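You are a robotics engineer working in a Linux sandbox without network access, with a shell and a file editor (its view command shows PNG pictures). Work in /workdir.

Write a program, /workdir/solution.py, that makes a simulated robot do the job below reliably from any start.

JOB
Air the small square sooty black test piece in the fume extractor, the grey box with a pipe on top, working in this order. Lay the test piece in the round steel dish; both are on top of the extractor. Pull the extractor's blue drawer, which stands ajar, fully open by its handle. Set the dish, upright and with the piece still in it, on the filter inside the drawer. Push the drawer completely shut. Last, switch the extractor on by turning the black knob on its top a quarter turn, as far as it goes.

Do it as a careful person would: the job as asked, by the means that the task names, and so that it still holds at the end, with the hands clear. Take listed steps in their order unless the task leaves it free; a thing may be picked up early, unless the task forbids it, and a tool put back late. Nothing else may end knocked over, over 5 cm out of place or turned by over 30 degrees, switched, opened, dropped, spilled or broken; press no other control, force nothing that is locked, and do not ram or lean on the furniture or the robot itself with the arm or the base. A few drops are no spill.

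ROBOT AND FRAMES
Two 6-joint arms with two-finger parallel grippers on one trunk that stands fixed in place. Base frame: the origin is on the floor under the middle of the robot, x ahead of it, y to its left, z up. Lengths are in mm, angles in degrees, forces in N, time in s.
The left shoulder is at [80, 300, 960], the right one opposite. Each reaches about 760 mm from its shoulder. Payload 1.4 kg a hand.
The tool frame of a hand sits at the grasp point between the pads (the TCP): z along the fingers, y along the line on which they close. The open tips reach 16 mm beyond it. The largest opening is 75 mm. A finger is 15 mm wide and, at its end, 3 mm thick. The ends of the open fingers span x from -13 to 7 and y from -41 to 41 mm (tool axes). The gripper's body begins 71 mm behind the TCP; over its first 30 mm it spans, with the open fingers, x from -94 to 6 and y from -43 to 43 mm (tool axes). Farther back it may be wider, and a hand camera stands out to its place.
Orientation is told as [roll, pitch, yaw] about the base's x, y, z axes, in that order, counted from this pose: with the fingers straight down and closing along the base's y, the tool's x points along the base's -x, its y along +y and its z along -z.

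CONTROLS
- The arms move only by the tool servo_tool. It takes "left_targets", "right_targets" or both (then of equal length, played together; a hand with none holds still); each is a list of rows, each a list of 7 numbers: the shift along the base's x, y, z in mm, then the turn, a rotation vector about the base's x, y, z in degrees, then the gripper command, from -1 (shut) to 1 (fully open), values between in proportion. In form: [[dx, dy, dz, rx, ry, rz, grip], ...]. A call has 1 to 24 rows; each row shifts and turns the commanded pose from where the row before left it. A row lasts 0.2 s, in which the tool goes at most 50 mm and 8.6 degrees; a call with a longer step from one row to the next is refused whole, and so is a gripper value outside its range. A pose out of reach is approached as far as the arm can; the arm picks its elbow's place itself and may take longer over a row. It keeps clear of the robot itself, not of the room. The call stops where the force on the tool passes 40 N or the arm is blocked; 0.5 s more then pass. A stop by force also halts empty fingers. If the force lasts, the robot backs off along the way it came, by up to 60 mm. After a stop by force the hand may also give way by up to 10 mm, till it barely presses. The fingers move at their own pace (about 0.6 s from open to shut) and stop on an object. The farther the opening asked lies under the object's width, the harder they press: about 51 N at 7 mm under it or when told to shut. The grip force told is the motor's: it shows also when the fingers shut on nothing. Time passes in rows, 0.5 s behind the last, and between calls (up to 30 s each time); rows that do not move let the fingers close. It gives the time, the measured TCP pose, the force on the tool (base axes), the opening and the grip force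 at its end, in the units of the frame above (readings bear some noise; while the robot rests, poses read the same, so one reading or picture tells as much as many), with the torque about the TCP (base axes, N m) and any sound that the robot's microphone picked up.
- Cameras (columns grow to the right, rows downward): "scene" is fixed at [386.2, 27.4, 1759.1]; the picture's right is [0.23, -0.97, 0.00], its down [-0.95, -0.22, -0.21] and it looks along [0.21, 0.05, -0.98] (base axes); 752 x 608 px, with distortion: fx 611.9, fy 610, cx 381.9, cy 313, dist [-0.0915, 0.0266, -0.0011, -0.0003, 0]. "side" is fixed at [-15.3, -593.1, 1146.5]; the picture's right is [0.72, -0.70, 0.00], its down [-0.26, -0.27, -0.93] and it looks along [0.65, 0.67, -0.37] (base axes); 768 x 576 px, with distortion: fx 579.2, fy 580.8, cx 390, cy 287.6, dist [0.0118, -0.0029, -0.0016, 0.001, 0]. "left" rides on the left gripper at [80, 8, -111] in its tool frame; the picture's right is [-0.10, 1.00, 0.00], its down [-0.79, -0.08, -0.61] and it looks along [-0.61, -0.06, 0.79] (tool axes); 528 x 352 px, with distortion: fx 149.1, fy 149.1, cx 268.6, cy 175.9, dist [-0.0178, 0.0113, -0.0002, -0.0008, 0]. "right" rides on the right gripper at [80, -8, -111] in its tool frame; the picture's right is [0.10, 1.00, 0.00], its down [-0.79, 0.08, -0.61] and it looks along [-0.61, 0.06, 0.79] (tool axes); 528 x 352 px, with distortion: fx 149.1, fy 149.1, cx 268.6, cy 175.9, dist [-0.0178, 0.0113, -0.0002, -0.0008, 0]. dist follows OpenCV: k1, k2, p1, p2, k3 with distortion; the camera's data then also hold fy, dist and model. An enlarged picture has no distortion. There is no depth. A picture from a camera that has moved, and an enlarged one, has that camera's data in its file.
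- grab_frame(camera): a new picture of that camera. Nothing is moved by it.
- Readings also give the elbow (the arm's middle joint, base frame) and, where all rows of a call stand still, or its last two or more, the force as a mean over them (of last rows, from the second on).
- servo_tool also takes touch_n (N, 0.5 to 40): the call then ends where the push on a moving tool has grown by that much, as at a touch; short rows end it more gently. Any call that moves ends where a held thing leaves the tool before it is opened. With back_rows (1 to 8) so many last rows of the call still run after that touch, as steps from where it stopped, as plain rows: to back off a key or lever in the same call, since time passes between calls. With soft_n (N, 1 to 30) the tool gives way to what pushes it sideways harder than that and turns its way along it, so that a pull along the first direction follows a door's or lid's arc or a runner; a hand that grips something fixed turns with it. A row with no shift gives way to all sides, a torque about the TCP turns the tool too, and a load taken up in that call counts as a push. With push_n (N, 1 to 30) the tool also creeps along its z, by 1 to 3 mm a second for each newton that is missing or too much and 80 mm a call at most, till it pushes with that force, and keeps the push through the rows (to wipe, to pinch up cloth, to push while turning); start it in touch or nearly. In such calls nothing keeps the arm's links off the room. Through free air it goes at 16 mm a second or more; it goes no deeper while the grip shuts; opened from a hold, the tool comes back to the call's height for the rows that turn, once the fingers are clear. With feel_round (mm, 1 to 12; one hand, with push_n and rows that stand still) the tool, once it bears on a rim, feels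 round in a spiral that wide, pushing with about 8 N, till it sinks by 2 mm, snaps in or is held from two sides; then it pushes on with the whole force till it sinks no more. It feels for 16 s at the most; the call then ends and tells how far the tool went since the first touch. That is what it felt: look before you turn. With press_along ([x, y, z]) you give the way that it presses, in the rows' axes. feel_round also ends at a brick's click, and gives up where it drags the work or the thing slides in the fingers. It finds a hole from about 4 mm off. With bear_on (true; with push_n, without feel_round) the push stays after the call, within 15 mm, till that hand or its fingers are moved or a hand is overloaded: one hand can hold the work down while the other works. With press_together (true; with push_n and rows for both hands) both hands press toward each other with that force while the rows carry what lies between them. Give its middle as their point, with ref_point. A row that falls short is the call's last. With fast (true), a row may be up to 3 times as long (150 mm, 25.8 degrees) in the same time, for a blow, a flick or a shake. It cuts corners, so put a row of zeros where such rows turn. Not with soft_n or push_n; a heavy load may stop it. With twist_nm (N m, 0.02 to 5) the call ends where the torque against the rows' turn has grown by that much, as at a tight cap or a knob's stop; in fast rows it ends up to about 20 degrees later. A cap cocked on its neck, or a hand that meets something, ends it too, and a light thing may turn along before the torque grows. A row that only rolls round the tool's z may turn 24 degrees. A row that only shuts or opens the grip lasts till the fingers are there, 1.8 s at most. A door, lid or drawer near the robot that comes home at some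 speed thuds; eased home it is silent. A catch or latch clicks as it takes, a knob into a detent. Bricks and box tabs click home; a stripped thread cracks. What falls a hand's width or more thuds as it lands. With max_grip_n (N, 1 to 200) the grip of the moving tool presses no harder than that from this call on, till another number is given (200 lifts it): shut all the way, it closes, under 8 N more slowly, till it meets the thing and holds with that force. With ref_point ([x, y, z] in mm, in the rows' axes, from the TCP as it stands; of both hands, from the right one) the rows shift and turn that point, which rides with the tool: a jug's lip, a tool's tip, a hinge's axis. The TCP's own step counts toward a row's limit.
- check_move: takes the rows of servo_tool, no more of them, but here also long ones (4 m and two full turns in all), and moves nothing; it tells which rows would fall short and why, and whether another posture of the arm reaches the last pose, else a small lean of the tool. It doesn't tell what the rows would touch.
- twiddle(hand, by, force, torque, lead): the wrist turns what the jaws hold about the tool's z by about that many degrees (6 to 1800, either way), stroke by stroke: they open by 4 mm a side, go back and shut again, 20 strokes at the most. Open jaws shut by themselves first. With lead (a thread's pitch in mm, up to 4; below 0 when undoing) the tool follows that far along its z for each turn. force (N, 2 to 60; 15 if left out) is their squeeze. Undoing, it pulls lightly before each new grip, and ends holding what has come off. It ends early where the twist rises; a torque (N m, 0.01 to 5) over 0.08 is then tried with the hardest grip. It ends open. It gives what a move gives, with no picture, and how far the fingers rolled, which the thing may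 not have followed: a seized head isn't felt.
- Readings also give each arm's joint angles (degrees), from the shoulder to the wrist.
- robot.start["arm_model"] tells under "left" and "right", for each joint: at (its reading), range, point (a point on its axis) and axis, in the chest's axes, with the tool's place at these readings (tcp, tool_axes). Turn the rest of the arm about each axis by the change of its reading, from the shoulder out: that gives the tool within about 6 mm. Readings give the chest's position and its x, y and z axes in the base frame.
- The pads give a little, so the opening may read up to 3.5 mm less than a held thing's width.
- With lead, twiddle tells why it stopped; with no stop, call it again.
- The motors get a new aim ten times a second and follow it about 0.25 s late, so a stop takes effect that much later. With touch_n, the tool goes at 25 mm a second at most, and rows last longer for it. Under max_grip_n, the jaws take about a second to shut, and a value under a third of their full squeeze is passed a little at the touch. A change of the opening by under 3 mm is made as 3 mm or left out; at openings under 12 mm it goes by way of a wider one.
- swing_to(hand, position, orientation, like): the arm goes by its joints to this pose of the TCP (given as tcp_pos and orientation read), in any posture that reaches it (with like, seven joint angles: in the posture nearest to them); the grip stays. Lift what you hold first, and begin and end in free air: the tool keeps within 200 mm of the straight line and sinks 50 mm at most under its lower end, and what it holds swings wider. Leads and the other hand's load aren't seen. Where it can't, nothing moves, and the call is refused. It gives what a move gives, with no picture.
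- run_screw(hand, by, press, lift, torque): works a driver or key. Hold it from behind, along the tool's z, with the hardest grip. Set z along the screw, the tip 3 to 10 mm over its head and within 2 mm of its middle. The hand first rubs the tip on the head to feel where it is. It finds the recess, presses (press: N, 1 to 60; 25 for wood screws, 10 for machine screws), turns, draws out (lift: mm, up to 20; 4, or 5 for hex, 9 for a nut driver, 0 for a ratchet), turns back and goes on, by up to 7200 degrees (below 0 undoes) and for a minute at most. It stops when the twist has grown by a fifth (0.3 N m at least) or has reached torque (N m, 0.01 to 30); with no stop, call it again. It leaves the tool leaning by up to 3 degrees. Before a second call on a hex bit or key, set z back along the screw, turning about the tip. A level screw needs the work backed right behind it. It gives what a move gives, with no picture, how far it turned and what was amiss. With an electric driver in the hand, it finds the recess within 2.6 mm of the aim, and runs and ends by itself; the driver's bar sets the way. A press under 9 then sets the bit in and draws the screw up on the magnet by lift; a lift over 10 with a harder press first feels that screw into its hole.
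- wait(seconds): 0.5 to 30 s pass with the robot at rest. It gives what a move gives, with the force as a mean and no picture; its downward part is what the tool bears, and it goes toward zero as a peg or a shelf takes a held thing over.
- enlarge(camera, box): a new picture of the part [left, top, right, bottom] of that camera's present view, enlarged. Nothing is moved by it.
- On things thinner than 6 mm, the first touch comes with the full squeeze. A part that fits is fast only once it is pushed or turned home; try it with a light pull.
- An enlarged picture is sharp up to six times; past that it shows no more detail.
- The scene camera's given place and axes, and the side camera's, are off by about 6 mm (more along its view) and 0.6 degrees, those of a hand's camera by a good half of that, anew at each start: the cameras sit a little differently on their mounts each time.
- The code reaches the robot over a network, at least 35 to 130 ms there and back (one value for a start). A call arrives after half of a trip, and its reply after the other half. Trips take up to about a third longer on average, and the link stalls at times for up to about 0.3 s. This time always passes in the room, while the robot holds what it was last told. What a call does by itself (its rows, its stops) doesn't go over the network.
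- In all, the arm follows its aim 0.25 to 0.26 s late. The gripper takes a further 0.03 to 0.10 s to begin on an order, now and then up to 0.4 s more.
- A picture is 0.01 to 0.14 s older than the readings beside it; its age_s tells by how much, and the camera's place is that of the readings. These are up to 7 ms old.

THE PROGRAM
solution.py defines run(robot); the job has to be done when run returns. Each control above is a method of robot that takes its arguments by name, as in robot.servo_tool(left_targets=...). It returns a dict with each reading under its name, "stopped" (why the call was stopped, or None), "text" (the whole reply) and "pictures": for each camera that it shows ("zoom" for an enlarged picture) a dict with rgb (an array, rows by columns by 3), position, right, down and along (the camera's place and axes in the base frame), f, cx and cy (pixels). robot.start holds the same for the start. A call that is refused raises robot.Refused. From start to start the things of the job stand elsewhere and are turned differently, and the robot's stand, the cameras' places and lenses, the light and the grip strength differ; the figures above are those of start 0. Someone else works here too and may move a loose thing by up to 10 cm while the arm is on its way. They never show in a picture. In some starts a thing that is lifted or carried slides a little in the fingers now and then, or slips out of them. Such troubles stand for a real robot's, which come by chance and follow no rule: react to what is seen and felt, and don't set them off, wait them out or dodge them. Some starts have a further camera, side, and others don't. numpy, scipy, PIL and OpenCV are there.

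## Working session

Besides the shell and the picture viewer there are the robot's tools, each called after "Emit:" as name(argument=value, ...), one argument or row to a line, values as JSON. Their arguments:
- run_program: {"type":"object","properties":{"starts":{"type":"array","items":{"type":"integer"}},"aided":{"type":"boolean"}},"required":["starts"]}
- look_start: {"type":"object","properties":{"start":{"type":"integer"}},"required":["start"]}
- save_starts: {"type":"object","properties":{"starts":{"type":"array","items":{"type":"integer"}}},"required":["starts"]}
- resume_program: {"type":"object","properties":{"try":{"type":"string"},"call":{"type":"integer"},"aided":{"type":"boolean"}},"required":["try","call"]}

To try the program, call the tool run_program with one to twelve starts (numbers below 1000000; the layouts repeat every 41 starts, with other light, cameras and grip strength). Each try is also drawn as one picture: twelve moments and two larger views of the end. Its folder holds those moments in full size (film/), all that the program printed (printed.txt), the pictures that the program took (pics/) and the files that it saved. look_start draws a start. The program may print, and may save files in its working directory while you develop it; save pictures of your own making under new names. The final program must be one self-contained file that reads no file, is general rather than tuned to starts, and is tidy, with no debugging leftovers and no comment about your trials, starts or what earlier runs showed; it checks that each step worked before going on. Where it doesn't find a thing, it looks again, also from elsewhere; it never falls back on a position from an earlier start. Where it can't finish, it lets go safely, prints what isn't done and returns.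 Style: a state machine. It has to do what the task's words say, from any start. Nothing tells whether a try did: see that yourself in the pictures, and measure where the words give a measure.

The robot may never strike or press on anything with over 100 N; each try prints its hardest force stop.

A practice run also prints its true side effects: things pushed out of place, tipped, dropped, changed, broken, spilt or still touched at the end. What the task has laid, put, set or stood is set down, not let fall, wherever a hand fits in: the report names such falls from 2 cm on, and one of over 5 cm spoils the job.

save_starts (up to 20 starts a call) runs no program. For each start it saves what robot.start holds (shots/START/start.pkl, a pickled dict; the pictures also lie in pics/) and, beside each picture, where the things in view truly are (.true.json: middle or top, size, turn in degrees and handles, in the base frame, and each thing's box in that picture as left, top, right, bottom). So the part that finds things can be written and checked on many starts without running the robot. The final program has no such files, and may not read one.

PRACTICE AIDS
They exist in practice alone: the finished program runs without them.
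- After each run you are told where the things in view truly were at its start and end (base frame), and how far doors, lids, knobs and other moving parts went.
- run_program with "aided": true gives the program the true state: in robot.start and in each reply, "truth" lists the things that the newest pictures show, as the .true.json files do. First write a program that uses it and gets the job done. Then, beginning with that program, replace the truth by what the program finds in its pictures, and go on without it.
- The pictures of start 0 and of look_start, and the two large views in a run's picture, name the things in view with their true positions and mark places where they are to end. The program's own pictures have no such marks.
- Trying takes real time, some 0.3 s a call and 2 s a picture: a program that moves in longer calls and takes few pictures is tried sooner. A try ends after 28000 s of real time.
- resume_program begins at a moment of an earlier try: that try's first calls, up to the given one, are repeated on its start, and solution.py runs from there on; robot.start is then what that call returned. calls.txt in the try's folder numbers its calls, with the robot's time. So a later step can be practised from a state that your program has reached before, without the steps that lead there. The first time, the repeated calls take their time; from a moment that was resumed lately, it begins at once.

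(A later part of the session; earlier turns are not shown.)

View /tmp/a.png

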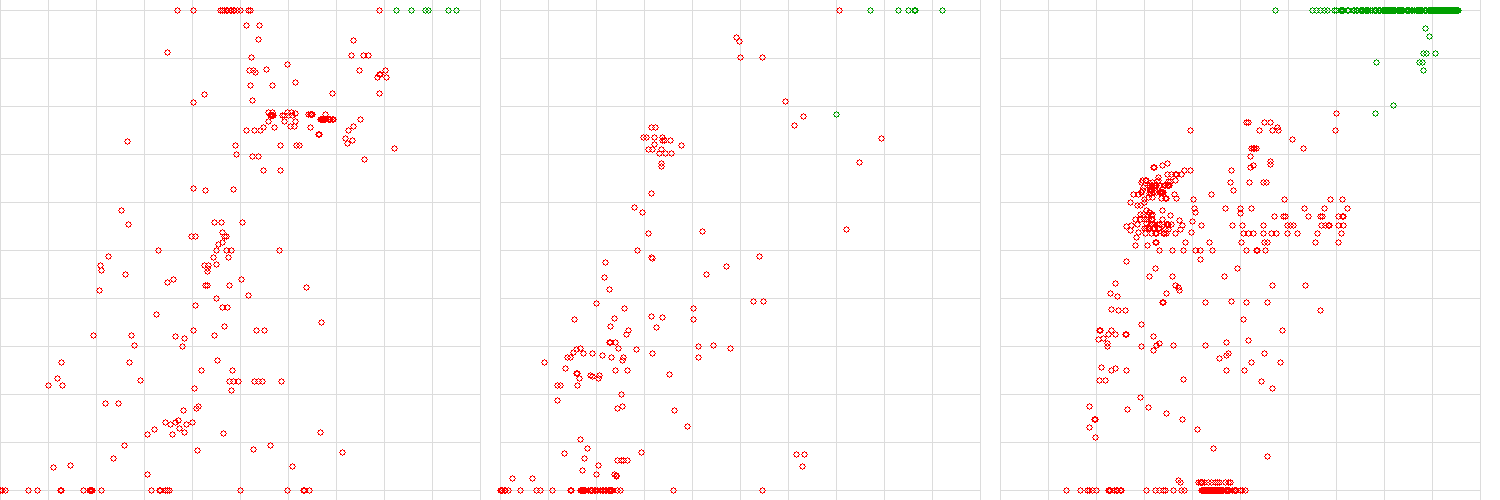

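```bash
cd /workdir && wc -l src/*.py && cat build.sh && cat src/a_geom.py src/c_vision.py
```

```text
  171 src/a_geom.py
  135 src/b_kin.py
  345 src/c_vision.py
  206 src/d_arm.py
  218 src/e_scene.py
  346 src/f_plan.py
  394 src/g_job.py
   83 src/z_dev.py
 1898 total
#!/bin/bash
# build.sh [dev [experiment.py]]
cd /workdir; cat src/[a-y]_*.py > solution.py
[ -n "$2" ] && cat "$2" >> solution.py
[ "$1" = dev ] && cat src/z_dev.py >> solution.py
python3 -m py_compile solution.py
"""Air a test piece in a fume extractor.

Lengths are in mm and angles in degrees. A pose is a 4 x 4 matrix. Things are placed in the
extractor's frame: origin in the middle of its top, x to its right, y to its back, z up.
"""
import itertools
from collections import Counter, namedtuple
from enum import Enum, auto
from functools import lru_cache

import cv2
import numpy as np
from scipy.spatial.transform import Rotation

# ---------------------------------------------------------------------------- sizes of things

TOP_HEIGHT = 800.0
TOP_HALF = 210.0
HEAD_DEPTH = 100.0
HEAD_ROUNDING = 8.0
WORK_ROOM_RIGHT, WORK_ROOM_FRONT = 245.0, -775.0
PIPE_AT = (120.0, 120.0)
PIPE_RADIUS, COLLAR_RADIUS, COLLAR_HEIGHT = 39.5, 48.0, 40.0
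DISPLAY_AT, DISPLAY_HALF = (20.0, -150.3, 0.3), (55.0, 15.7)
NOTICE_AT, NOTICE_HALF = (0.0, -210.7, -50.0), (100.0, 15.0)
KNOB_AT = (-130.0, -140.0, 0.0)
KNOB_RADIUS, KNOB_FOOT, KNOB_HEIGHT, RIDGE_HALF = 15.7, 7.0, 25.0, (17.7, 5.0)
POINTER_AT, POINTER_HALF = (9.5, 0.0, 25.0), (6.5, 1.5)
KNOB_OFF, KNOB_ON = 135.0, 45.0
FRONT_AT, FRONT_HALF = (0.0, -218.7, -175.0), (200.0, 7.0, 80.7)
HANDLE_AT, HANDLE_HALF, HANDLE_RADIUS = (0.0, -265.0, -170.0), 70.0, 6.0
DRAWER_TRAVEL = 300.0
TRAY_HALF = 175.0
FILTER_TOP, FILTER_HALF, FILTER_BED = (0.0, -60.5, -191.0), (132.0, 102.0), -195.0
PIECE_HALF, SOOT_HALF = (25.0, 25.0, 4.0), 23.5
DISH_RADIUS, DISH_FOOT_RADIUS, DISH_HEIGHT, DISH_FLOOR = 74.2, 53.4, 42.3, 13.5
DISH_FLOOR_RADIUS, DISH_WALL_FOOT, DISH_WALL_TOP = 63.0, 62.0, 73.0
WEIGHT_OF = {"piece": 1.5, "dish": 1.6}

X, Y, Z = np.eye(3)


# ---------------------------------------------------------------------------------- geometry

def rot(axes, *angles):
    """The product of turns about the named axes, the first one outermost."""
    matrix = np.eye(3)
    for axis, angle in zip(axes, np.radians(angles)):
        i, j = {"x": (1, 2), "y": (2, 0), "z": (0, 1)}[axis]
        turn = np.eye(3)
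        turn[i, i] = turn[j, j] = np.cos(angle)
        turn[j, i], turn[i, j] = np.sin(angle), -np.sin(angle)
        matrix = matrix @ turn
    return matrix


def pose(position=(0, 0, 0), rotation=None):
    matrix = np.eye(4)
    matrix[:3, 3] = position
    if rotation is not None:
        matrix[:3, :3] = rotation
    return matrix


def inv(a):
    return pose(-a[:3, 3] @ a[:3, :3], a[:3, :3].T)


def apply(a, points):
    return np.asarray(points, float) @ a[:3, :3].T + a[:3, 3]


def nudge(six):
    """The pose given by a shift and a rotation vector."""
    return pose(six[:3], Rotation.from_rotvec(np.array(six[3:], float), degrees=True).as_matrix())


def difference(a, b):
    """The shift and the rotation vector that take pose a to pose b."""
    turn = Rotation.from_matrix(b[:3, :3] @ a[:3, :3].T).as_rotvec(degrees=True)
    return np.r_[b[:3, 3] - a[:3, 3], turn]


def yaw_of(a):
    return np.degrees(np.arctan2(a[1, 0], a[0, 0]))


def tilt_of(a):
    return np.degrees(np.arccos(np.clip(a[2, 2], -1, 1)))


def wrap(angle, period=360.0):
    return (angle + period / 2) % period - period / 2


def unit(v):
    return v / np.maximum(np.linalg.norm(v, axis=-1, keepdims=True), 1e-9)


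def best_of(candidates):
    """The choice with the highest rating among (rating, choice) pairs, or None."""
    return max(candidates, key=lambda pair: pair[0], default=(0, None))[1]


def leading(candidates, count=None):
    return sorted(candidates, key=lambda pair: -pair[0])[:count]


class Box:
    """A block between two corners of a frame."""

    def __init__(self, low, high, frame=None):
        self.low, self.high = np.minimum(low, high).astype(float), np.maximum(low, high).astype(float)
        self.inward = np.eye(4) if frame is None else inv(frame)

    def distance(self, points):
        local = apply(self.inward, points)
        beyond = np.maximum(self.low - local, local - self.high)
        return np.linalg.norm(np.maximum(beyond, 0), axis=-1) + np.minimum(beyond.max(-1), 0)

    def hides(self, eye, points, margin=0.0):
        start = apply(self.inward, eye)
        way = apply(self.inward, points) - start + 1e-9
        a, b = (self.low - margin - start) / way, (self.high + margin - start) / way
        return np.maximum(np.minimum(a, b).max(-1), 0) < np.minimum(np.maximum(a, b).min(-1), 1)


class Drum:
    """A cylinder round the z axis of a frame."""

    def __init__(self, radius, bottom, top, frame):
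        self.radius, self.bottom, self.top, self.inward = radius, bottom, top, inv(frame)

    def distance(self, points):
        local = apply(self.inward, points)
        aside = np.hypot(local[..., 0], local[..., 1]) - self.radius
        above = np.maximum(self.bottom - local[..., 2], local[..., 2] - self.top)
        return np.hypot(np.maximum(aside, 0), np.maximum(above, 0)) + np.minimum(np.maximum(aside, above), 0)

    def hides(self, eye, points, margin=0.0):
        start = apply(self.inward, eye)
        way = apply(self.inward, points) - start + 1e-9
        a, b = (self.bottom - margin - start[2]) / way[..., 2], (self.top + margin - start[2]) / way[..., 2]
        first, last = np.maximum(np.minimum(a, b), 0), np.minimum(np.maximum(a, b), 1)
        nearest = np.clip(-(way[..., :2] @ start[:2]) / (way[..., :2] ** 2).sum(-1), first, last)
        aside = np.linalg.norm(start[:2] + nearest[..., None] * way[..., :2], axis=-1)
        return (first < last) & (aside < self.radius + margin)


class Bowl(Drum):
    """The dish as a hollow body."""

    def __init__(self, frame):
        super().__init__(DISH_RADIUS + 2, 0, DISH_HEIGHT + 1, frame)

    def distance(self, points):
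        local = apply(self.inward, points)
        foot = np.array([DISH_WALL_FOOT, 0.0])
        wall = np.array([DISH_WALL_TOP, DISH_HEIGHT - 2]) - foot
        offset = np.stack([np.hypot(local[..., 0], local[..., 1]), local[..., 2]], -1) - foot
        share = np.clip(offset @ wall / (wall @ wall), 0, 1)
        return np.linalg.norm(offset - share[..., None] * wall, axis=-1) - 2.5

    def hides(self, eye, points, margin=0.0):
        start, local = apply(self.inward, eye), apply(self.inward, points)
        share = (DISH_HEIGHT - start[2]) / (local[..., 2:] - start[2] - 1e-9)
        mouth = (start + share * (local - start))[..., :2]
        within = np.maximum(np.linalg.norm(mouth, axis=-1), np.linalg.norm(local[..., :2], axis=-1)) < DISH_WALL_TOP - 3
        return super().hides(eye, points, margin) & ~(within & (local[..., 2] > DISH_FLOOR - 2) & (start[2] > DISH_HEIGHT))


# ---------------------------------------------------------------------------------- outlines
# An outline is an array with one row for each sample of an edge: its point, its direction, a
# direction toward its inner side, the channel that shows it, the sign of the step from the outer
# to the inner side (0: either), and its weight.

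DARK, LIGHT, EITHER, BLUE, YELLOW = (0, -1), (0, 1), (0, 0), (1, 1), (1, -1)
POINT, ALONG, INWARD, CHANNEL, SIGN, WEIGHT = slice(0, 3), slice(3, 6), slice(6, 9), 9, 10, 11


def samples(points, along, inward, look, weight):
    rows = np.empty((len(points), 12))
    rows[:, POINT], rows[:, ALONG], rows[:, INWARD], rows[:, CHANNEL:] = points, along, inward, (*look, weight)
    return rows


def line(a, b, inward, look, count, weight=1.0):
    a, b = np.asarray(a, float), np.asarray(b, float)
    return samples(a + np.c_[np.linspace(0, 1, count + 2)[1:-1]] * (b - a), unit(b - a), inward, look, weight)


def ring(centre, radius, look, count, weight=1.0):
    angles = np.arange(count) * 2 * np.pi / count
    out = np.c_[np.cos(angles), np.sin(angles), np.zeros(count)]
    return samples(centre + radius * out, np.cross(Z, out), -out, look, weight)


def facing(rows, eye, slope=0.0):
    """Which samples of a ring lie on the side of its wall that the eye sees from outside."""
    return ((-rows[:, INWARD] - slope * Z) * unit(eye - rows[:, POINT])).sum(1) > 0.03


def patch(centre, u, v, look, spacing):
    return [line(centre + s * a - b, centre + s * a + b, -s * unit(a), look, int(2 * np.linalg.norm(b) / spacing) + 2)
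            for a, b in ((u, v), (v, u)) for s in (-1, 1)]


def rod(a, b, radius, eye, look, count, weight=1.0):
    a, b = np.asarray(a, float), np.asarray(b, float)
    aside = unit(np.cross(b - a, eye - a))
    return [line(a + s * radius * aside, b + s * radius * aside, -s * aside, look, count, weight) for s in (-1, 1)]


def block(centre, half, rounding, eye, look, spacing, crease=0.0, underside=True):
    """The silhouette of a block with rounded edges, and the creases round its top with their weight."""
    edges, axes = [np.empty((0, 12))], np.eye(3)
    for (i, j, k), si, sj in itertools.product(((0, 1, 2), (0, 2, 1), (1, 2, 0)), (-1, 1), (-1, 1)):
        first, second, reach = si * axes[i], sj * axes[j], (half[k] - rounding) * axes[k]
        core = centre + (half[i] - rounding) * first + (half[j] - rounding) * second
        shown = [(eye - core) @ normal > rounding for normal in (first, second)]
        count = int(2 * half[k] / spacing) + 1
        if second[2] < 0 and not underside or count < 3:
            continue
        if shown[0] != shown[1]:
            out = unit(np.cross(reach, eye - core))
            out *= np.sign(out @ (first + second))
            middle = core + rounding * out
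            edges.append(line(middle - reach, middle + reach, -out, EITHER if crease and k == 2 else look, count))
        elif crease and shown[0] and second[2] > 0:
            middle = core + rounding * unit(first + second)
            edges.append(line(middle - reach, middle + reach, second - first, LIGHT, count, crease))
    return edges


def extractor_outline(eye):
    edges = block(-HEAD_DEPTH / 2 * Z, (TOP_HALF, TOP_HALF, HEAD_DEPTH / 2), HEAD_ROUNDING, eye, LIGHT, 12,
                  crease=0.25, underside=False)
    pipe = np.r_[PIPE_AT, 0]
    edges += rod(pipe + 60 * Z, pipe + 320 * Z, PIPE_RADIUS, eye, EITHER, 10, 0.3)
    if eye[2] > 5:
        foot = ring(pipe, COLLAR_RADIUS, BLUE, 36)
        edges += patch(np.array(DISPLAY_AT), DISPLAY_HALF[0] * X, DISPLAY_HALF[1] * Y, DARK, 8)
        edges += [foot[facing(foot, eye)], *rod(pipe + 4 * Z, pipe + (COLLAR_HEIGHT - 4) * Z, COLLAR_RADIUS, eye, BLUE, 5)]
    if unit(eye - NOTICE_AT)[1] < -0.2:
        edges += patch(np.array(NOTICE_AT), NOTICE_HALF[0] * X, NOTICE_HALF[1] * Z, YELLOW, 14)
    return np.vstack(edges)


def drawer_outline(eye):
    bar = (HANDLE_HALF - 15) * X
    parts = np.vstack(patch(np.array(FILTER_TOP), FILTER_HALF[0] * X, FILTER_HALF[1] * Y, DARK, 10)
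                      + rod(HANDLE_AT - bar, HANDLE_AT + bar, HANDLE_RADIUS, eye, EITHER, 10, 0.5))
    front, = solids("drawer", np.eye(4))
    return np.vstack([*block(np.array(FRONT_AT), FRONT_HALF, 3.0, eye, BLUE, 10), parts[~front.hides(eye, parts[:, POINT], 4.0)]])


def piece_outline(eye):
    """Only the piece's top is sooty; its sides may be lighter or darker than what lies behind them."""
    height = 2 * PIECE_HALF[2]
    if unit(eye - height * Z)[2] < 0.1:
        return np.vstack(block(PIECE_HALF[2] * Z, PIECE_HALF, 0.8, eye, EITHER, 4.0))
    edges = []
    for out in (X, Y, -X, -Y):
        foot, along = PIECE_HALF[0] * out + 0.6 * Z, PIECE_HALF[0] * np.cross(Z, out)
        side_shown = height * (unit(eye - foot) @ out)
        soot = np.interp(side_shown, (0, 6), (PIECE_HALF[0] - 0.5, SOOT_HALF)) * out + height * Z
        edges.append(line(soot - along, soot + along, -out, DARK, 10))
        if side_shown >= 4:
            edges.append(line(foot - along, foot + along, Z, EITHER, 5, 0.6))
    return np.vstack(edges)


def rim_of(place, count):
    """The dish's rim, which is darker than the extractor's top and lighter than the filter."""
    if place[2, 3] > -HEAD_DEPTH:
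        return ring(DISH_HEIGHT * Z, DISH_RADIUS, DARK, count)
    return ring(DISH_HEIGHT * Z, DISH_RADIUS + 1, LIGHT, count)


def dish_outline(eye, place):
    rim = rim_of(place, 72)
    near = facing(rim, eye, 0.25)
    rim[near, SIGN], rim[near, WEIGHT] = 0, 0.5
    foot = ring(2 * Z, DISH_FOOT_RADIUS, LIGHT, 40, 0.3)
    floor = ring(DISH_FLOOR * Z, DISH_FLOOR_RADIUS, LIGHT, 48, 0.7)
    return np.vstack([rim, foot[facing(foot, eye, 0.6)], floor[~Bowl(np.eye(4)).hides(eye, floor[:, POINT])]])


def knob_outline(eye):
    half = (*RIDGE_HALF, (KNOB_HEIGHT - KNOB_FOOT) / 2)
    ridge = np.vstack(block((KNOB_FOOT + half[2]) * Z, half, 2.0, eye, DARK, 3.0, underside=False))
    foot, shoulder = ring(0 * Z, KNOB_RADIUS, DARK, 24), ring(KNOB_FOOT * Z, KNOB_RADIUS, DARK, 24)
    disc = np.vstack([foot[facing(foot, eye)], shoulder[~facing(shoulder, eye)]])
    sight = ridge[:, POINT] - eye
    behind = eye + sight * np.c_[(KNOB_FOOT - eye[2]) / sight[:, 2]]
    on_disc = np.hypot(behind[:, 0], behind[:, 1]) < KNOB_RADIUS
    ridge[on_disc, SIGN], ridge[on_disc, WEIGHT] = 0, 0.3
    covered = Box((-half[0], -half[1], KNOB_FOOT), (half[0], half[1], KNOB_HEIGHT)).hides(eye, disc[:, POINT], 1.0)
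    pointer = patch(np.array(POINTER_AT), POINTER_HALF[0] * X, POINTER_HALF[1] * Y, LIGHT, 3)
    return np.vstack([ridge, disc[~covered], *pointer[2:]])


def fingers_outline(eye):
    """The open fingers in the tool's frame, as the hand's own camera sees them."""
    edges = [line((7, 8, SLIDE_EDGE), (7, 22, SLIDE_EDGE), -Z, DARK, 5)]
    for sign in (-1, 1):
        back = np.array([(7, sign * y, z) for y, z in FINGER_BACK])
        edges += [line(a, b, -sign * Y, DARK, count) for a, b, count in zip(back, back[1:], (12, 14, 3))]
        edges.append(line(back[0] - 3 * sign * Y, back[0], -Z, DARK, 1))
        edges.append(line(*(np.array(FINGER_SLANT) * (1, sign, 1)), sign * Y, DARK, 16))
    return np.vstack(edges)


OUTLINES = {"extractor": extractor_outline, "drawer": drawer_outline, "piece": piece_outline,
            "knob": knob_outline, "fingers": fingers_outline}


def plan_view(name, plane):
    """A thing's outline on a plane as seen from straight above."""
    if name == "piece":
        return np.vstack(patch(2 * PIECE_HALF[2] * Z, PIECE_HALF[0] * X, PIECE_HALF[1] * Y, DARK, 4))
    if name == "dish":
        return rim_of(plane, 90)
    return np.vstack(patch(0 * Z, (TOP_HALF - 2) * X, (TOP_HALF - 2) * Y, LIGHT, 10)
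                     + patch(np.array(DISPLAY_AT), DISPLAY_HALF[0] * X, DISPLAY_HALF[1] * Y, DARK, 10)
                     + [ring(np.r_[PIPE_AT, 0], COLLAR_RADIUS, BLUE, 48)])


def solids(name, place):
    """The bodies of a thing that block the view."""
    if name == "extractor":
        inner, pipe = TOP_HALF - 4, pose(np.r_[PIPE_AT, 0])
        return [Box((-inner, -inner, -TOP_HEIGHT), (inner, inner, -4)), Drum(PIPE_RADIUS - 3, 0, 1500, pipe),
                Drum(COLLAR_RADIUS - 3, 0, COLLAR_HEIGHT, pipe)]
    if name == "drawer":
        return [Box(np.subtract(FRONT_AT, FRONT_HALF) + 2, np.add(FRONT_AT, FRONT_HALF) - 2, place)]
    if name == "dish":
        return [Bowl(place)]
    if name == "knob":
        return [Drum(KNOB_RADIUS + 2, 0, KNOB_HEIGHT, place)]
    return [Box((-27, -27, 0), (27, 27, 9), place)]


# ---------------------------------------------------------------------------------- pictures

Fit = namedtuple("Fit", "camera places support seen information")


class View:
    """A picture with its camera's pose in the extractor's frame and the robot's parts that block it."""

    def __init__(self, picture, camera, screens=(), pivot=None):
        self.camera, self.screens, self.pivot = camera, list(screens), np.eye(4) if pivot is None else pivot
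        self.focal = np.array([picture["f"], picture.get("fy", picture["f"])])
        self.centre = np.array([picture["cx"], picture["cy"]])
        self.distortion = picture.get("dist", np.zeros(5))
        self.rgb = picture["rgb"]
        rgb = cv2.GaussianBlur(np.asarray(picture["rgb"], np.float32), (0, 0), 0.7)
        grey = rgb.mean(2)
        rgb /= np.median((rgb[::4, ::4] + 1) / (grey[::4, ::4, None] + 1), axis=(0, 1))
        self.channels = np.dstack([grey, rgb[..., 2] - (rgb[..., 0] + rgb[..., 1]) / 2])
        self.size = np.array(grey.shape[::-1])

    def project(self, points, camera=None):
        local = apply(inv(self.camera if camera is None else camera), points)
        flat = np.clip(local[..., :2] / np.maximum(local[..., 2:], 1e-3), -2.5, 2.5)
        x, y = flat[..., 0], flat[..., 1]
        k1, k2, p1, p2, k3 = self.distortion
        r2 = x * x + y * y
        gain = np.maximum(1 + r2 * (k1 + r2 * (k2 + r2 * k3)), 0.8)
        bent = np.stack([x * gain + 2 * p1 * x * y + p2 * (r2 + 2 * x * x),
                         y * gain + 2 * p2 * x * y + p1 * (r2 + 2 * y * y)], -1)
        return bent * self.focal + self.centre

    def read(self, pixels):
        flat = np.clip(pixels.reshape(-1, 2), 0, self.size - 1.001)
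        (column, row), (right, down) = flat.astype(int).T, (flat % 1).T[..., None]
        image = self.channels
        upper = image[row, column] * (1 - right) + image[row, column + 1] * right
        lower = image[row + 1, column] * (1 - right) + image[row + 1, column + 1] * right
        return (upper * (1 - down) + lower * down).reshape(pixels.shape)

    def shows(self, points, bodies=(), camera=None):
        """Which points lie in the picture with nothing in front of them."""
        camera = self.camera if camera is None else camera
        pixels = self.project(points, camera)
        clear = ((pixels > 3) & (pixels < self.size - 4)).all(-1)
        as_told = apply(self.camera @ inv(camera), points)
        for screen in self.screens:
            clear &= ~screen.hides(self.camera[:3, 3], as_told, 4.0)
        for body in bodies:
            clear &= ~body.hides(camera[:3, 3], points)
        return clear

    def normals(self, rows, place, camera=None):
        """The pixels of an outline's samples and their unit normals toward the inner side."""
        pixels, ahead, inner = (self.project(apply(place, rows[:, POINT] + step), camera)
                                for step in (0, rows[:, ALONG], rows[:, INWARD]))
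        normals = unit((ahead - pixels)[:, ::-1] * (1, -1))
        return pixels, normals * np.c_[np.sign((normals * (inner - pixels)).sum(1))]

    def steps(self, rows, pixels, normals, reach, keep):
        """The offsets and strengths of the likeliest edges along each normal."""
        offsets = np.arange(-reach - 3, reach + 4.0)
        grid = pixels[:, None] + offsets[:, None] * normals[:, None]
        aside = (normals[:, ::-1] * (1.2, -1.2))[:, None]
        both = (self.read(grid) + self.read(grid + aside) + self.read(grid - aside)) / 3
        profile = np.where(np.c_[rows[:, CHANNEL]] > 0, both[..., 1], both[..., 0])
        slope, sign = np.gradient(profile, axis=1), np.c_[rows[:, SIGN]]
        slope = np.where(sign == 0, np.abs(slope), slope * sign)
        level = cv2.blur(both[..., 0], (7, 1))[:, 3:-3] + 25
        before, here, after = slope[:, 2:-4], slope[:, 3:-3], slope[:, 4:-2]
        contrast = np.where((here > before) & (here >= after), np.maximum(here / level - 0.008, 0), 0)
        fine = offsets[3:-3] + np.clip((after - before) / np.maximum(2 * (2 * here - before - after), 1e-6), -1, 1)
        best = np.argsort(-contrast, axis=1)[:, :keep]
        contrast = np.take_along_axis(contrast, best, 1)
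        return np.take_along_axis(fine, best, 1), contrast / (contrast + 0.015)

    def outline(self, name, places, camera):
        """The samples of a thing's outline that this view can show."""
        eye = apply(inv(places[name]), camera[:3, 3])
        rows = dish_outline(eye, places[name]) if name == "dish" else OUTLINES[name](eye)
        bodies = [body for other in places if other != name or name == "extractor" for body in solids(other, places[other])]
        return rows[self.shows(apply(places[name], rows[:, POINT]), bodies, camera)]

    def fit(self, places, spreads):
        """Move the camera and the things until their outlines lie on the picture's edges.

        spreads holds six standard deviations for each thing that may move, in its own axes, and for
        "camera", in the axes of the view's pivot.
        """
        fitted = list(places if "camera" in spreads else spreads)
        free = [(name, axis) for name in spreads for axis in range(6) if spreads[name][axis] > 0]

        def poses(state):
            moves = {name: np.zeros(6) for name in ("camera", *places)}
            for (name, axis), value in zip(free, state):
                moves[name][axis] = value * spreads[name][axis]
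            return (self.pivot @ nudge(moves["camera"]) @ inv(self.pivot) @ self.camera,
                    {name: places[name] @ nudge(moves[name]) for name in places})

        def pixels_at(state):
            camera, moved = poses(state)
            return self.project(np.vstack([apply(moved[name], shown[name][:, POINT]) for name in fitted]), camera)

        state, prior, chance = np.zeros(len(free)), np.eye(len(free)), np.random.default_rng(0)
        for scatter, tries in ((1.2, 96), (0.35, 32), (0.08, 8), (0, 1), (0, 1)):
            camera, moved = poses(state)
            shown = {name: self.outline(name, moved, camera) for name in fitted}
            rows = np.vstack(list(shown.values()))
            if len(rows) < 10:
                return Fit(self.camera, places, dict.fromkeys(places, 0.0), dict.fromkeys(places, 0), None)
            pixels, normals = map(np.vstack, zip(*(self.normals(shown[name], moved[name], camera) for name in fitted)))
            slopes = np.stack([((pixels_at(state + 0.01 * e) - pixels) * normals).sum(1) * 100 for e in prior], 1)
            doubt = scatter * np.linalg.norm(slopes, axis=1)
            reach = int(np.clip(2.5 * np.percentile(doubt, 80), 4, 70))
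            offsets, strengths = self.steps(rows, pixels, normals, reach, 5 if scatter else 3)
            points = np.vstack([apply(moved[name], shown[name][:, POINT]) for name in fitted])
            owners = np.repeat(fitted, [len(shown[name]) for name in fitted])
            vague = np.where(owners == "piece", 1.2, 0.6)
            sharp = np.hypot(0.6, vague * self.focal[0] / apply(inv(camera), points)[:, 2])
            moves = scatter * chance.standard_normal((tries, len(free)))
            moves[0] = 0
            for share in (0.4, 0.3, 0.2, 0.15, 0.1, 0.07, 0.05, 0.05):
                blur = np.hypot(sharp, share * doubt)
                misses = offsets - (moves @ slopes.T)[..., None]
                votes = strengths * np.exp(-0.5 * (misses / np.c_[blur]) ** 2)
                total = votes.sum(-1)
                weights = rows[:, WEIGHT] * total / (total + 0.1) / blur ** 2
                pull = (weights * (votes * misses).sum(-1) / (total + 1e-9)) @ slopes - state - moves
                curvature = (slopes.T * weights[:, None]) @ slopes + prior
                moves = moves + np.linalg.solve(curvature, pull[..., None])[..., 0]
            best = np.argmax(votes.max(-1) @ rows[:, WEIGHT] - 0.5 * ((state + moves) ** 2).sum(1))
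            state = state + moves[best]

        matched = votes[best].max(-1) * rows[:, WEIGHT]
        support = {name: matched[owners == name].sum() / max(rows[owners == name, WEIGHT].sum(), 1) for name in fitted}
        self.last = (rows, owners, pixels, normals, misses[best], votes[best], points)
        count = sum(name == "camera" for name, _ in free)
        information = None
        if count == 6:
            index = [k for k, (name, _) in enumerate(free) if name == "camera"]
            scale = np.outer(spreads["camera"], spreads["camera"])
            information = (np.linalg.inv(np.linalg.inv(curvature[best])[np.ix_(index, index)]) - np.eye(6)) / scale
        return Fit(*poses(state), support, {name: len(shown[name]) for name in fitted}, information)

    def sweep(self, rows, plane, half, cell, yaws, count):
        """The likeliest places of a flat outline within a square of a plane."""
        size = int(np.linalg.norm(rows[:, :2], axis=1).max() / cell) + 1
        ticks = cell * np.arange(-int(half / cell) - size, int(half / cell) + size + 1)
        grid = apply(plane, np.dstack([*np.meshgrid(ticks, ticks), np.full((len(ticks),) * 2, rows[:, 2].max())]))
        flat = cv2.GaussianBlur(self.read(self.project(grid)), (0, 0), 0.7)
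        slopes = np.stack(np.gradient(flat, axis=(1, 0)), -1) / (flat[..., :1, None] + 25)
        slopes *= self.shows(grid)[..., None, None] / (np.linalg.norm(slopes, axis=-1, keepdims=True) + 0.06)
        slopes = slopes.reshape(len(ticks), len(ticks), 4).astype(np.float32)
        scores = []
        for yaw in yaws:
            pattern = np.zeros((2 * size + 1, 2 * size + 1, 2, 2), np.float32)
            cells = np.rint(rows[:, POINT] @ rot("z", -yaw) / cell).astype(int) + size
            step = unit((rows[:, INWARD] @ rot("z", -yaw))[:, :2]) * np.c_[rows[:, SIGN] * rows[:, WEIGHT]]
            np.add.at(pattern, (cells[:, 1], cells[:, 0], rows[:, CHANNEL].astype(int)), step)
            scores.append(cv2.matchTemplate(slopes, pattern.reshape(2 * size + 1, -1, 4), cv2.TM_CCORR))
        scores, ticks, found = np.array(scores), ticks[size:-size], []
        for _ in range(count):
            turn, row, column = np.unravel_index(scores.argmax(), scores.shape)
            found.append(plane @ pose((ticks[column], ticks[row], 0), rot("z", yaws[turn])))
            alike = np.abs(wrap(np.subtract(yaws, yaws[turn]))) < 86
            scores[alike, max(row - 5, 0):row + 6, max(column - 5, 0):column + 6] = -np.inf
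        return found


def camera_of(picture):
    axes = np.array([picture["right"], picture["down"], picture["along"]]).T
    return pose(picture["position"], Rotation.from_matrix(axes).as_matrix())
```

```bash
cd /workdir && cat src/e_scene.py; cat my/t20.py
```

```text
# ------------------------------------------------------------------------------------- scene

FREEDOM = {"drawer": (0, 1.5, 0, 0, 0, 0), "knob": (0, 0, 0, 0, 0, 2), "dish": (1, 1, 0, 0, 0, 0),
           "piece": (1, 1, 0, 0, 0, 1.5)}
SLIDES = ((0, (2, 1.2, 2, 1.2, 3, 1.2), 0.0), (0, (7, 1.2, 7, 3, 12, 2), 0.1), (14, (7, 2, 7, 7, 12, 2), 0.15))
CAMERA_SLACK = (1.5, 1.5, 2.5, 0.7, 0.7, 0.3)
GRAZING = 0.22
MERIT_ELSEWHERE = 14.0
BUILT_IN, LOOSE = ("drawer", "knob"), ("dish", "piece")
ENOUGH = {"extractor": (0.42, 30), "drawer": (0.42, 15), "knob": (0.62, 25), "dish": (0.42, 45), "piece": (0.66, 24)}


def holds(fit, name):
    support, count = ENOUGH[name]
    return fit.support[name] >= support and fit.seen[name] >= count


def merit(fit, name):
    return (fit.support[name] - 0.3) * fit.seen[name]


def steepness(fit, name):
    return unit(fit.camera[:3, 3] - fit.places[name][:3, 3])[2]


class Scene:
    """What the cameras have told about the extractor, the things on it and the arms."""

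    def __init__(self, robot):
        self.robot = robot
        self.places = {"extractor": np.eye(4)}
        self.cameras = {}
        self.arms = {}

    def picture(self, camera):
        return self.robot.grab_frame(camera=camera)["pictures"][camera]

    def find_extractor(self, pictures, reply):
        """Place the fixed cameras and the robot's base in the extractor's frame. Gives the base, or None."""
        def view_from(picture, base):
            screens = [body for side in ARM_BASE for body in arm_drums(side, joints_of(reply, side), base)
                       + hand_boxes(base @ tool_of(reply, side), WIDEST)]
            return View(picture, base @ camera_of(picture), screens)

        def fitted(picture, base, spread):
            view = view_from(picture, base)
            return view.fit({"extractor": np.eye(4)}, {"camera": spread})

        level = pose((300, 0, TOP_HEIGHT))
        guesses = [(fitted(picture, inv(guess), (8, 8, 8, 0.6, 0.6, 1.5)), picture) for picture in pictures.values()
                   for guess in view_from(picture, np.eye(4)).sweep(plan_view("extractor", level), level, 900, 8, range(0, 360, 3), 4)]
        fit, picture = max(guesses, key=lambda guess: merit(guess[0], "extractor"))
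        if merit(fit, "extractor") < 40:
            return None
        bases = []
        for name, other in pictures.items():
            own = fitted(other, fit.camera @ inv(camera_of(picture)), (15, 15, 12, 0.8, 0.8, 1.0))
            if holds(own, "extractor"):
                self.cameras[name] = View(other, own.camera)
                bases.append(camera_of(other) @ inv(own.camera))
        self.cameras = dict(sorted(self.cameras.items(), key=lambda item: -unit(item[1].camera[:3, 3])[2]))
        mean = np.mean(bases, axis=0)
        return inv(pose((*mean[:2, 3], TOP_HEIGHT), rot("z", yaw_of(mean))))

    def fixed_view(self, camera, name):
        """An enlarged picture of the region in which a thing can be."""
        if name == "knob":
            region = [(middle - 45, middle + 45) for middle in KNOB_AT]
        else:
            front = HANDLE_AT[1] - (DRAWER_TRAVEL if name == "drawer" else self.drawer_out)
            region = [(-TOP_HALF, TOP_HALF), (front, -150 if name == "drawer" else TOP_HALF), (FILTER_TOP[2], DISH_HEIGHT)]
        whole = self.cameras[camera]
        pixels = np.clip(whole.project(list(itertools.product(*region))), 0, whole.size - 1).astype(int)
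        if np.ptp(pixels, axis=0).min() < 30:
            picture = self.picture(camera)
        else:
            picture = self.robot.enlarge(camera=camera, box=[*pixels.min(0).tolist(), *pixels.max(0).tolist()])["pictures"]["zoom"]
        return View(picture, whole.camera, [body for arm in self.arms.values() for body in arm.bodies()])

    def hand_view(self, arm):
        """A picture from the hand, or None if it can't be placed.

        It tells the arm where it truly is, and how its load sits in the fingers.
        """
        arm.settle()
        picture = self.picture(arm.side)
        if not arm.mount_known and arm.opening > WIDEST - 1:
            fit = View(picture, arm.mount, pivot=arm.mount).fit({"fingers": np.eye(4)}, {"camera": (3, 3, 4.5, 0.3, 0.3, 0.3)})
            if fit.support["fingers"] > 0.5:
                arm.mount, arm.mount_known = fit.camera, True
        if arm.load:
            self.check_load(arm, View(picture, arm.tool @ arm.mount, hand_boxes(arm.tool, arm.opening), arm.tool))
        others = [body for other in self.arms.values() if other is not arm for body in other.bodies()]
        spreads = {name: 1.5 * np.array(FREEDOM[name]) for name in self.places if name in FREEDOM}
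        view = View(picture, arm.tool @ arm.mount, arm.hand_bodies(arm.tool) + others, arm.tool)
        for widening in (1, 2):
            fit = view.fit(self.places, {"camera": widening * arm.spread(), **spreads})
            if sum(merit(fit, name) for name in ("extractor", "drawer") if name in self.places) > 12:
                view.camera, view.pivot = fit.camera, fit.camera @ inv(arm.mount)
                view.screens = arm.hand_bodies(view.pivot) + others
                arm.learn(view.pivot, fit.information)
                return view
        return None

    @staticmethod
    def check_load(arm, view):
        """Note how far the load has slid in the fingers."""
        (name, held), tool = next(iter(arm.load.items())), arm.tool
        fits = [(view.fit({name: tool @ pose(slide * Z) @ held}, {"camera": spread}), doubt) for slide, spread, doubt in SLIDES]
        fit = best_of((fit.support[name] - doubt, fit) for fit, doubt in fits if holds(fit, name))
        if fit:
            moved = arm.mount @ inv(fit.camera) @ fit.places[name] @ inv(held)
            arm.load = {each: moved @ place for each, place in arm.load.items()}

    def guesses(self, view, name):
        """Places from which to look for a thing that isn't where it was."""
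        if name == "drawer":
            return [pose(-out * Y) for out in np.arange(0, DRAWER_TRAVEL + 1, 30)]
        if name == "knob":
            return [pose(KNOB_AT, rot("z", angle)) for angle in np.linspace(KNOB_ON, KNOB_OFF, 5)]
        planes = [(np.eye(4), TOP_HALF)]
        if self.drawer_out > DRAWER_TRAVEL / 2:
            planes.append((self.filter, FILTER_HALF[0]))
        if name == "piece" and "dish" in self.places:
            planes.append((self.places["dish"] @ pose(DISH_FLOOR * Z), 36))
        yaws = range(0, 90, 6) if name == "piece" else [0]
        return [guess for plane, half in planes for guess in view.sweep(plan_view(name, plane), plane, half, 3, yaws, 2)]

    def spot(self, view, name):
        """Find a thing in a view and note its place. Tells whether it was found."""
        built_in = name in BUILT_IN
        spreads = {name: 6 * np.array(FREEDOM[name]), **({"camera": CAMERA_SLACK} if built_in else {})}
        others = {"extractor": np.eye(4)} if built_in else self.places

        def fits_from(guesses, least_merit):
            fits = [view.fit({**others, name: guess}, spreads) for guess in guesses]
            return [fit for fit in fits if holds(fit, name)
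                    and (built_in or steepness(fit, name) > GRAZING and merit(fit, name) > least_merit)]

        if view is None:
            return False
        fits = fits_from([self.places[name]] if name in self.places else [], 0)
        if not fits or built_in:
            fits += fits_from(self.guesses(view, name), MERIT_ELSEWHERE)
        if fits:
            self.places[name] = max(fits, key=lambda fit: merit(fit, name)).places[name]
        return bool(fits)

    def take(self, arm, *names):
        arm.load = {name: inv(arm.tool) @ self.places.pop(name) for name in names}

    def leave(self, arm):
        """Note the arm's load as standing level on what lies under it."""
        for name, held in arm.load.items():
            place = arm.tool @ held
            x, y = place[:2, 3]
            height = FILTER_BED if y < -TOP_HALF else 0.0
            if name == "piece" and np.hypot(*(self.places["dish"][:2, 3] - (x, y))) < DISH_RADIUS:
                height += DISH_FLOOR
            self.places[name] = pose((x, y, height), rot("z", yaw_of(place)))
        arm.load = {}

    def slide(self, out):
        """Note the drawer, with what is in it, as that far out."""
        shift = pose((self.drawer_out - out) * Y)
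        for name in ("drawer", *self.in_drawer):
            self.places[name] = shift @ self.places[name]

    @property
    def in_drawer(self):
        return [name for name, place in self.places.items() if place[2, 3] < -HEAD_DEPTH]

    @property
    def piece_in_dish(self):
        x, y, z = self.places["piece"][:3, 3] - self.places["dish"][:3, 3]
        return np.hypot(x, y) < DISH_FLOOR_RADIUS and -5 < z < DISH_HEIGHT

    @property
    def dish_on_filter(self):
        x, y, z = np.abs(self.places["dish"][:3, 3] - self.filter[:3, 3])
        return x < FILTER_HALF[0] - DISH_WALL_FOOT and y < FILTER_HALF[1] - DISH_WALL_FOOT and z < 5

    @property
    def drawer_out(self):
        return -self.places["drawer"][1, 3] if "drawer" in self.places else 0.0

    @property
    def filter(self):
        return self.places["drawer"] @ pose((*FILTER_TOP[:2], FILTER_BED))

    @property
    def knob_angle(self):
        return 90 + wrap(yaw_of(self.places["knob"]) - 90, 180)

    def obstacles(self, arm, without=(), **moved):
        """Everything that an arm has to keep off, by name."""
        places = {name: place for name, place in {**self.places, **moved}.items() if name not in without}
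        pipe, far = pose(np.r_[PIPE_AT, 0]), 3000
        found = {"extractor": [Box((-TOP_HALF, -TOP_HALF, -TOP_HEIGHT), (TOP_HALF, TOP_HALF, 0))],
                 "room": [Drum(COLLAR_RADIUS + 5, 0, far, pipe), Box((WORK_ROOM_RIGHT, -far, -far), (far, far, far)),
                          Box((15, -far, -far), (far, WORK_ROOM_FRONT, far))],
                 "robot": [Box((-85, -428, 792), (160, 428, 898), arm.base), Drum(80, 0, far, arm.base)]
                 + [body for other in self.arms.values() if other is not arm for body in other.bodies()],
                 "knob": [Drum(RIDGE_HALF[0] + 1, 0, KNOB_HEIGHT, pose(KNOB_AT))]}
        if "drawer" in places:
            drawer, (_, y, z) = places["drawer"], HANDLE_AT
            found["drawer"] = [Box(np.subtract(FRONT_AT, FRONT_HALF), np.add(FRONT_AT, FRONT_HALF), drawer)]
            found["filter"] = [Box((-TRAY_HALF, -TOP_HALF, -250), (TRAY_HALF, 100, FILTER_TOP[2]), drawer)]
            found["handle"] = [Box((-HANDLE_HALF - HANDLE_RADIUS, y - HANDLE_RADIUS, z - HANDLE_RADIUS),
                                   (HANDLE_HALF + HANDLE_RADIUS, FRONT_AT[1], z + HANDLE_RADIUS), drawer)]
        if "dish" in places:
            found["dish"] = [Bowl(places["dish"])]
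            found["dish floor"] = [Drum(DISH_FLOOR_RADIUS, 0, DISH_FLOOR, places["dish"])]
        if "piece" in places:
            found["piece"] = [Box((-PIECE_HALF[0], -PIECE_HALF[1], 0), np.multiply(PIECE_HALF, (1, 1, 2)), places["piece"])]
        return found


from dev import *
out=[]
def dark(v,f):
    "share of the rim of the top that is much darker inside than outside"
    P=f.places; pl=P['piece']
    rows=plan_view('piece',np.eye(4)); bodies=[b for o in P if o!='piece' for b in solids(o,P[o])]
    eye=apply(inv(pl),f.camera[:3,3])
    inner=rows[:,POINT]*(.72,.72,1); outer=rows[:,POINT]-6*rows[:,INWARD]
    outer[facing(rows,eye),2]=0
    inner,outer=apply(pl,inner),apply(pl,outer); ok=v.shows(inner,bodies)&v.shows(outer,bodies)
    if ok.sum()<5: return 0,0,1
    a,b=(v.read(v.project(p[ok]))[:,0] for p in (inner,outer))
    r=np.percentile(a,75)/(b+1)
    return (r<.8).mean(),ok.sum(),np.percentile(r,80)
for run in sys.argv[2:]:
    for r in recs(run):
        if r[0]!='spot' or r[2]!='piece': continue
        v=View(rpic(run,r[1]),r[3],[body(b) for b in r[4]]); sc=Scene(None); sc.places=dict(r[5]); T=truth_places(run,r[-1])['piece']
        for k,g in enumerate([T]+sc.guesses(v,'piece')):
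            f=v.fit({**sc.places,'piece':g},{'piece':6*np.array(FREEDOM['piece'])})
            if f.seen['piece']<18 or steepness(f,'piece')<GRAZING: continue
            d=difference(T,f.places['piece']); err=np.linalg.norm(d[:3])+abs(wrap(d[5],90))*.4
            out.append((run,r[1],rpic(run,r[1])['name'] if k==0 else '',k,err,f.support['piece'],f.seen['piece'],*dark(v,f),f.places['piece'][:3,3]))
pickle.dump(out,open(sys.argv[1],'wb'))
```

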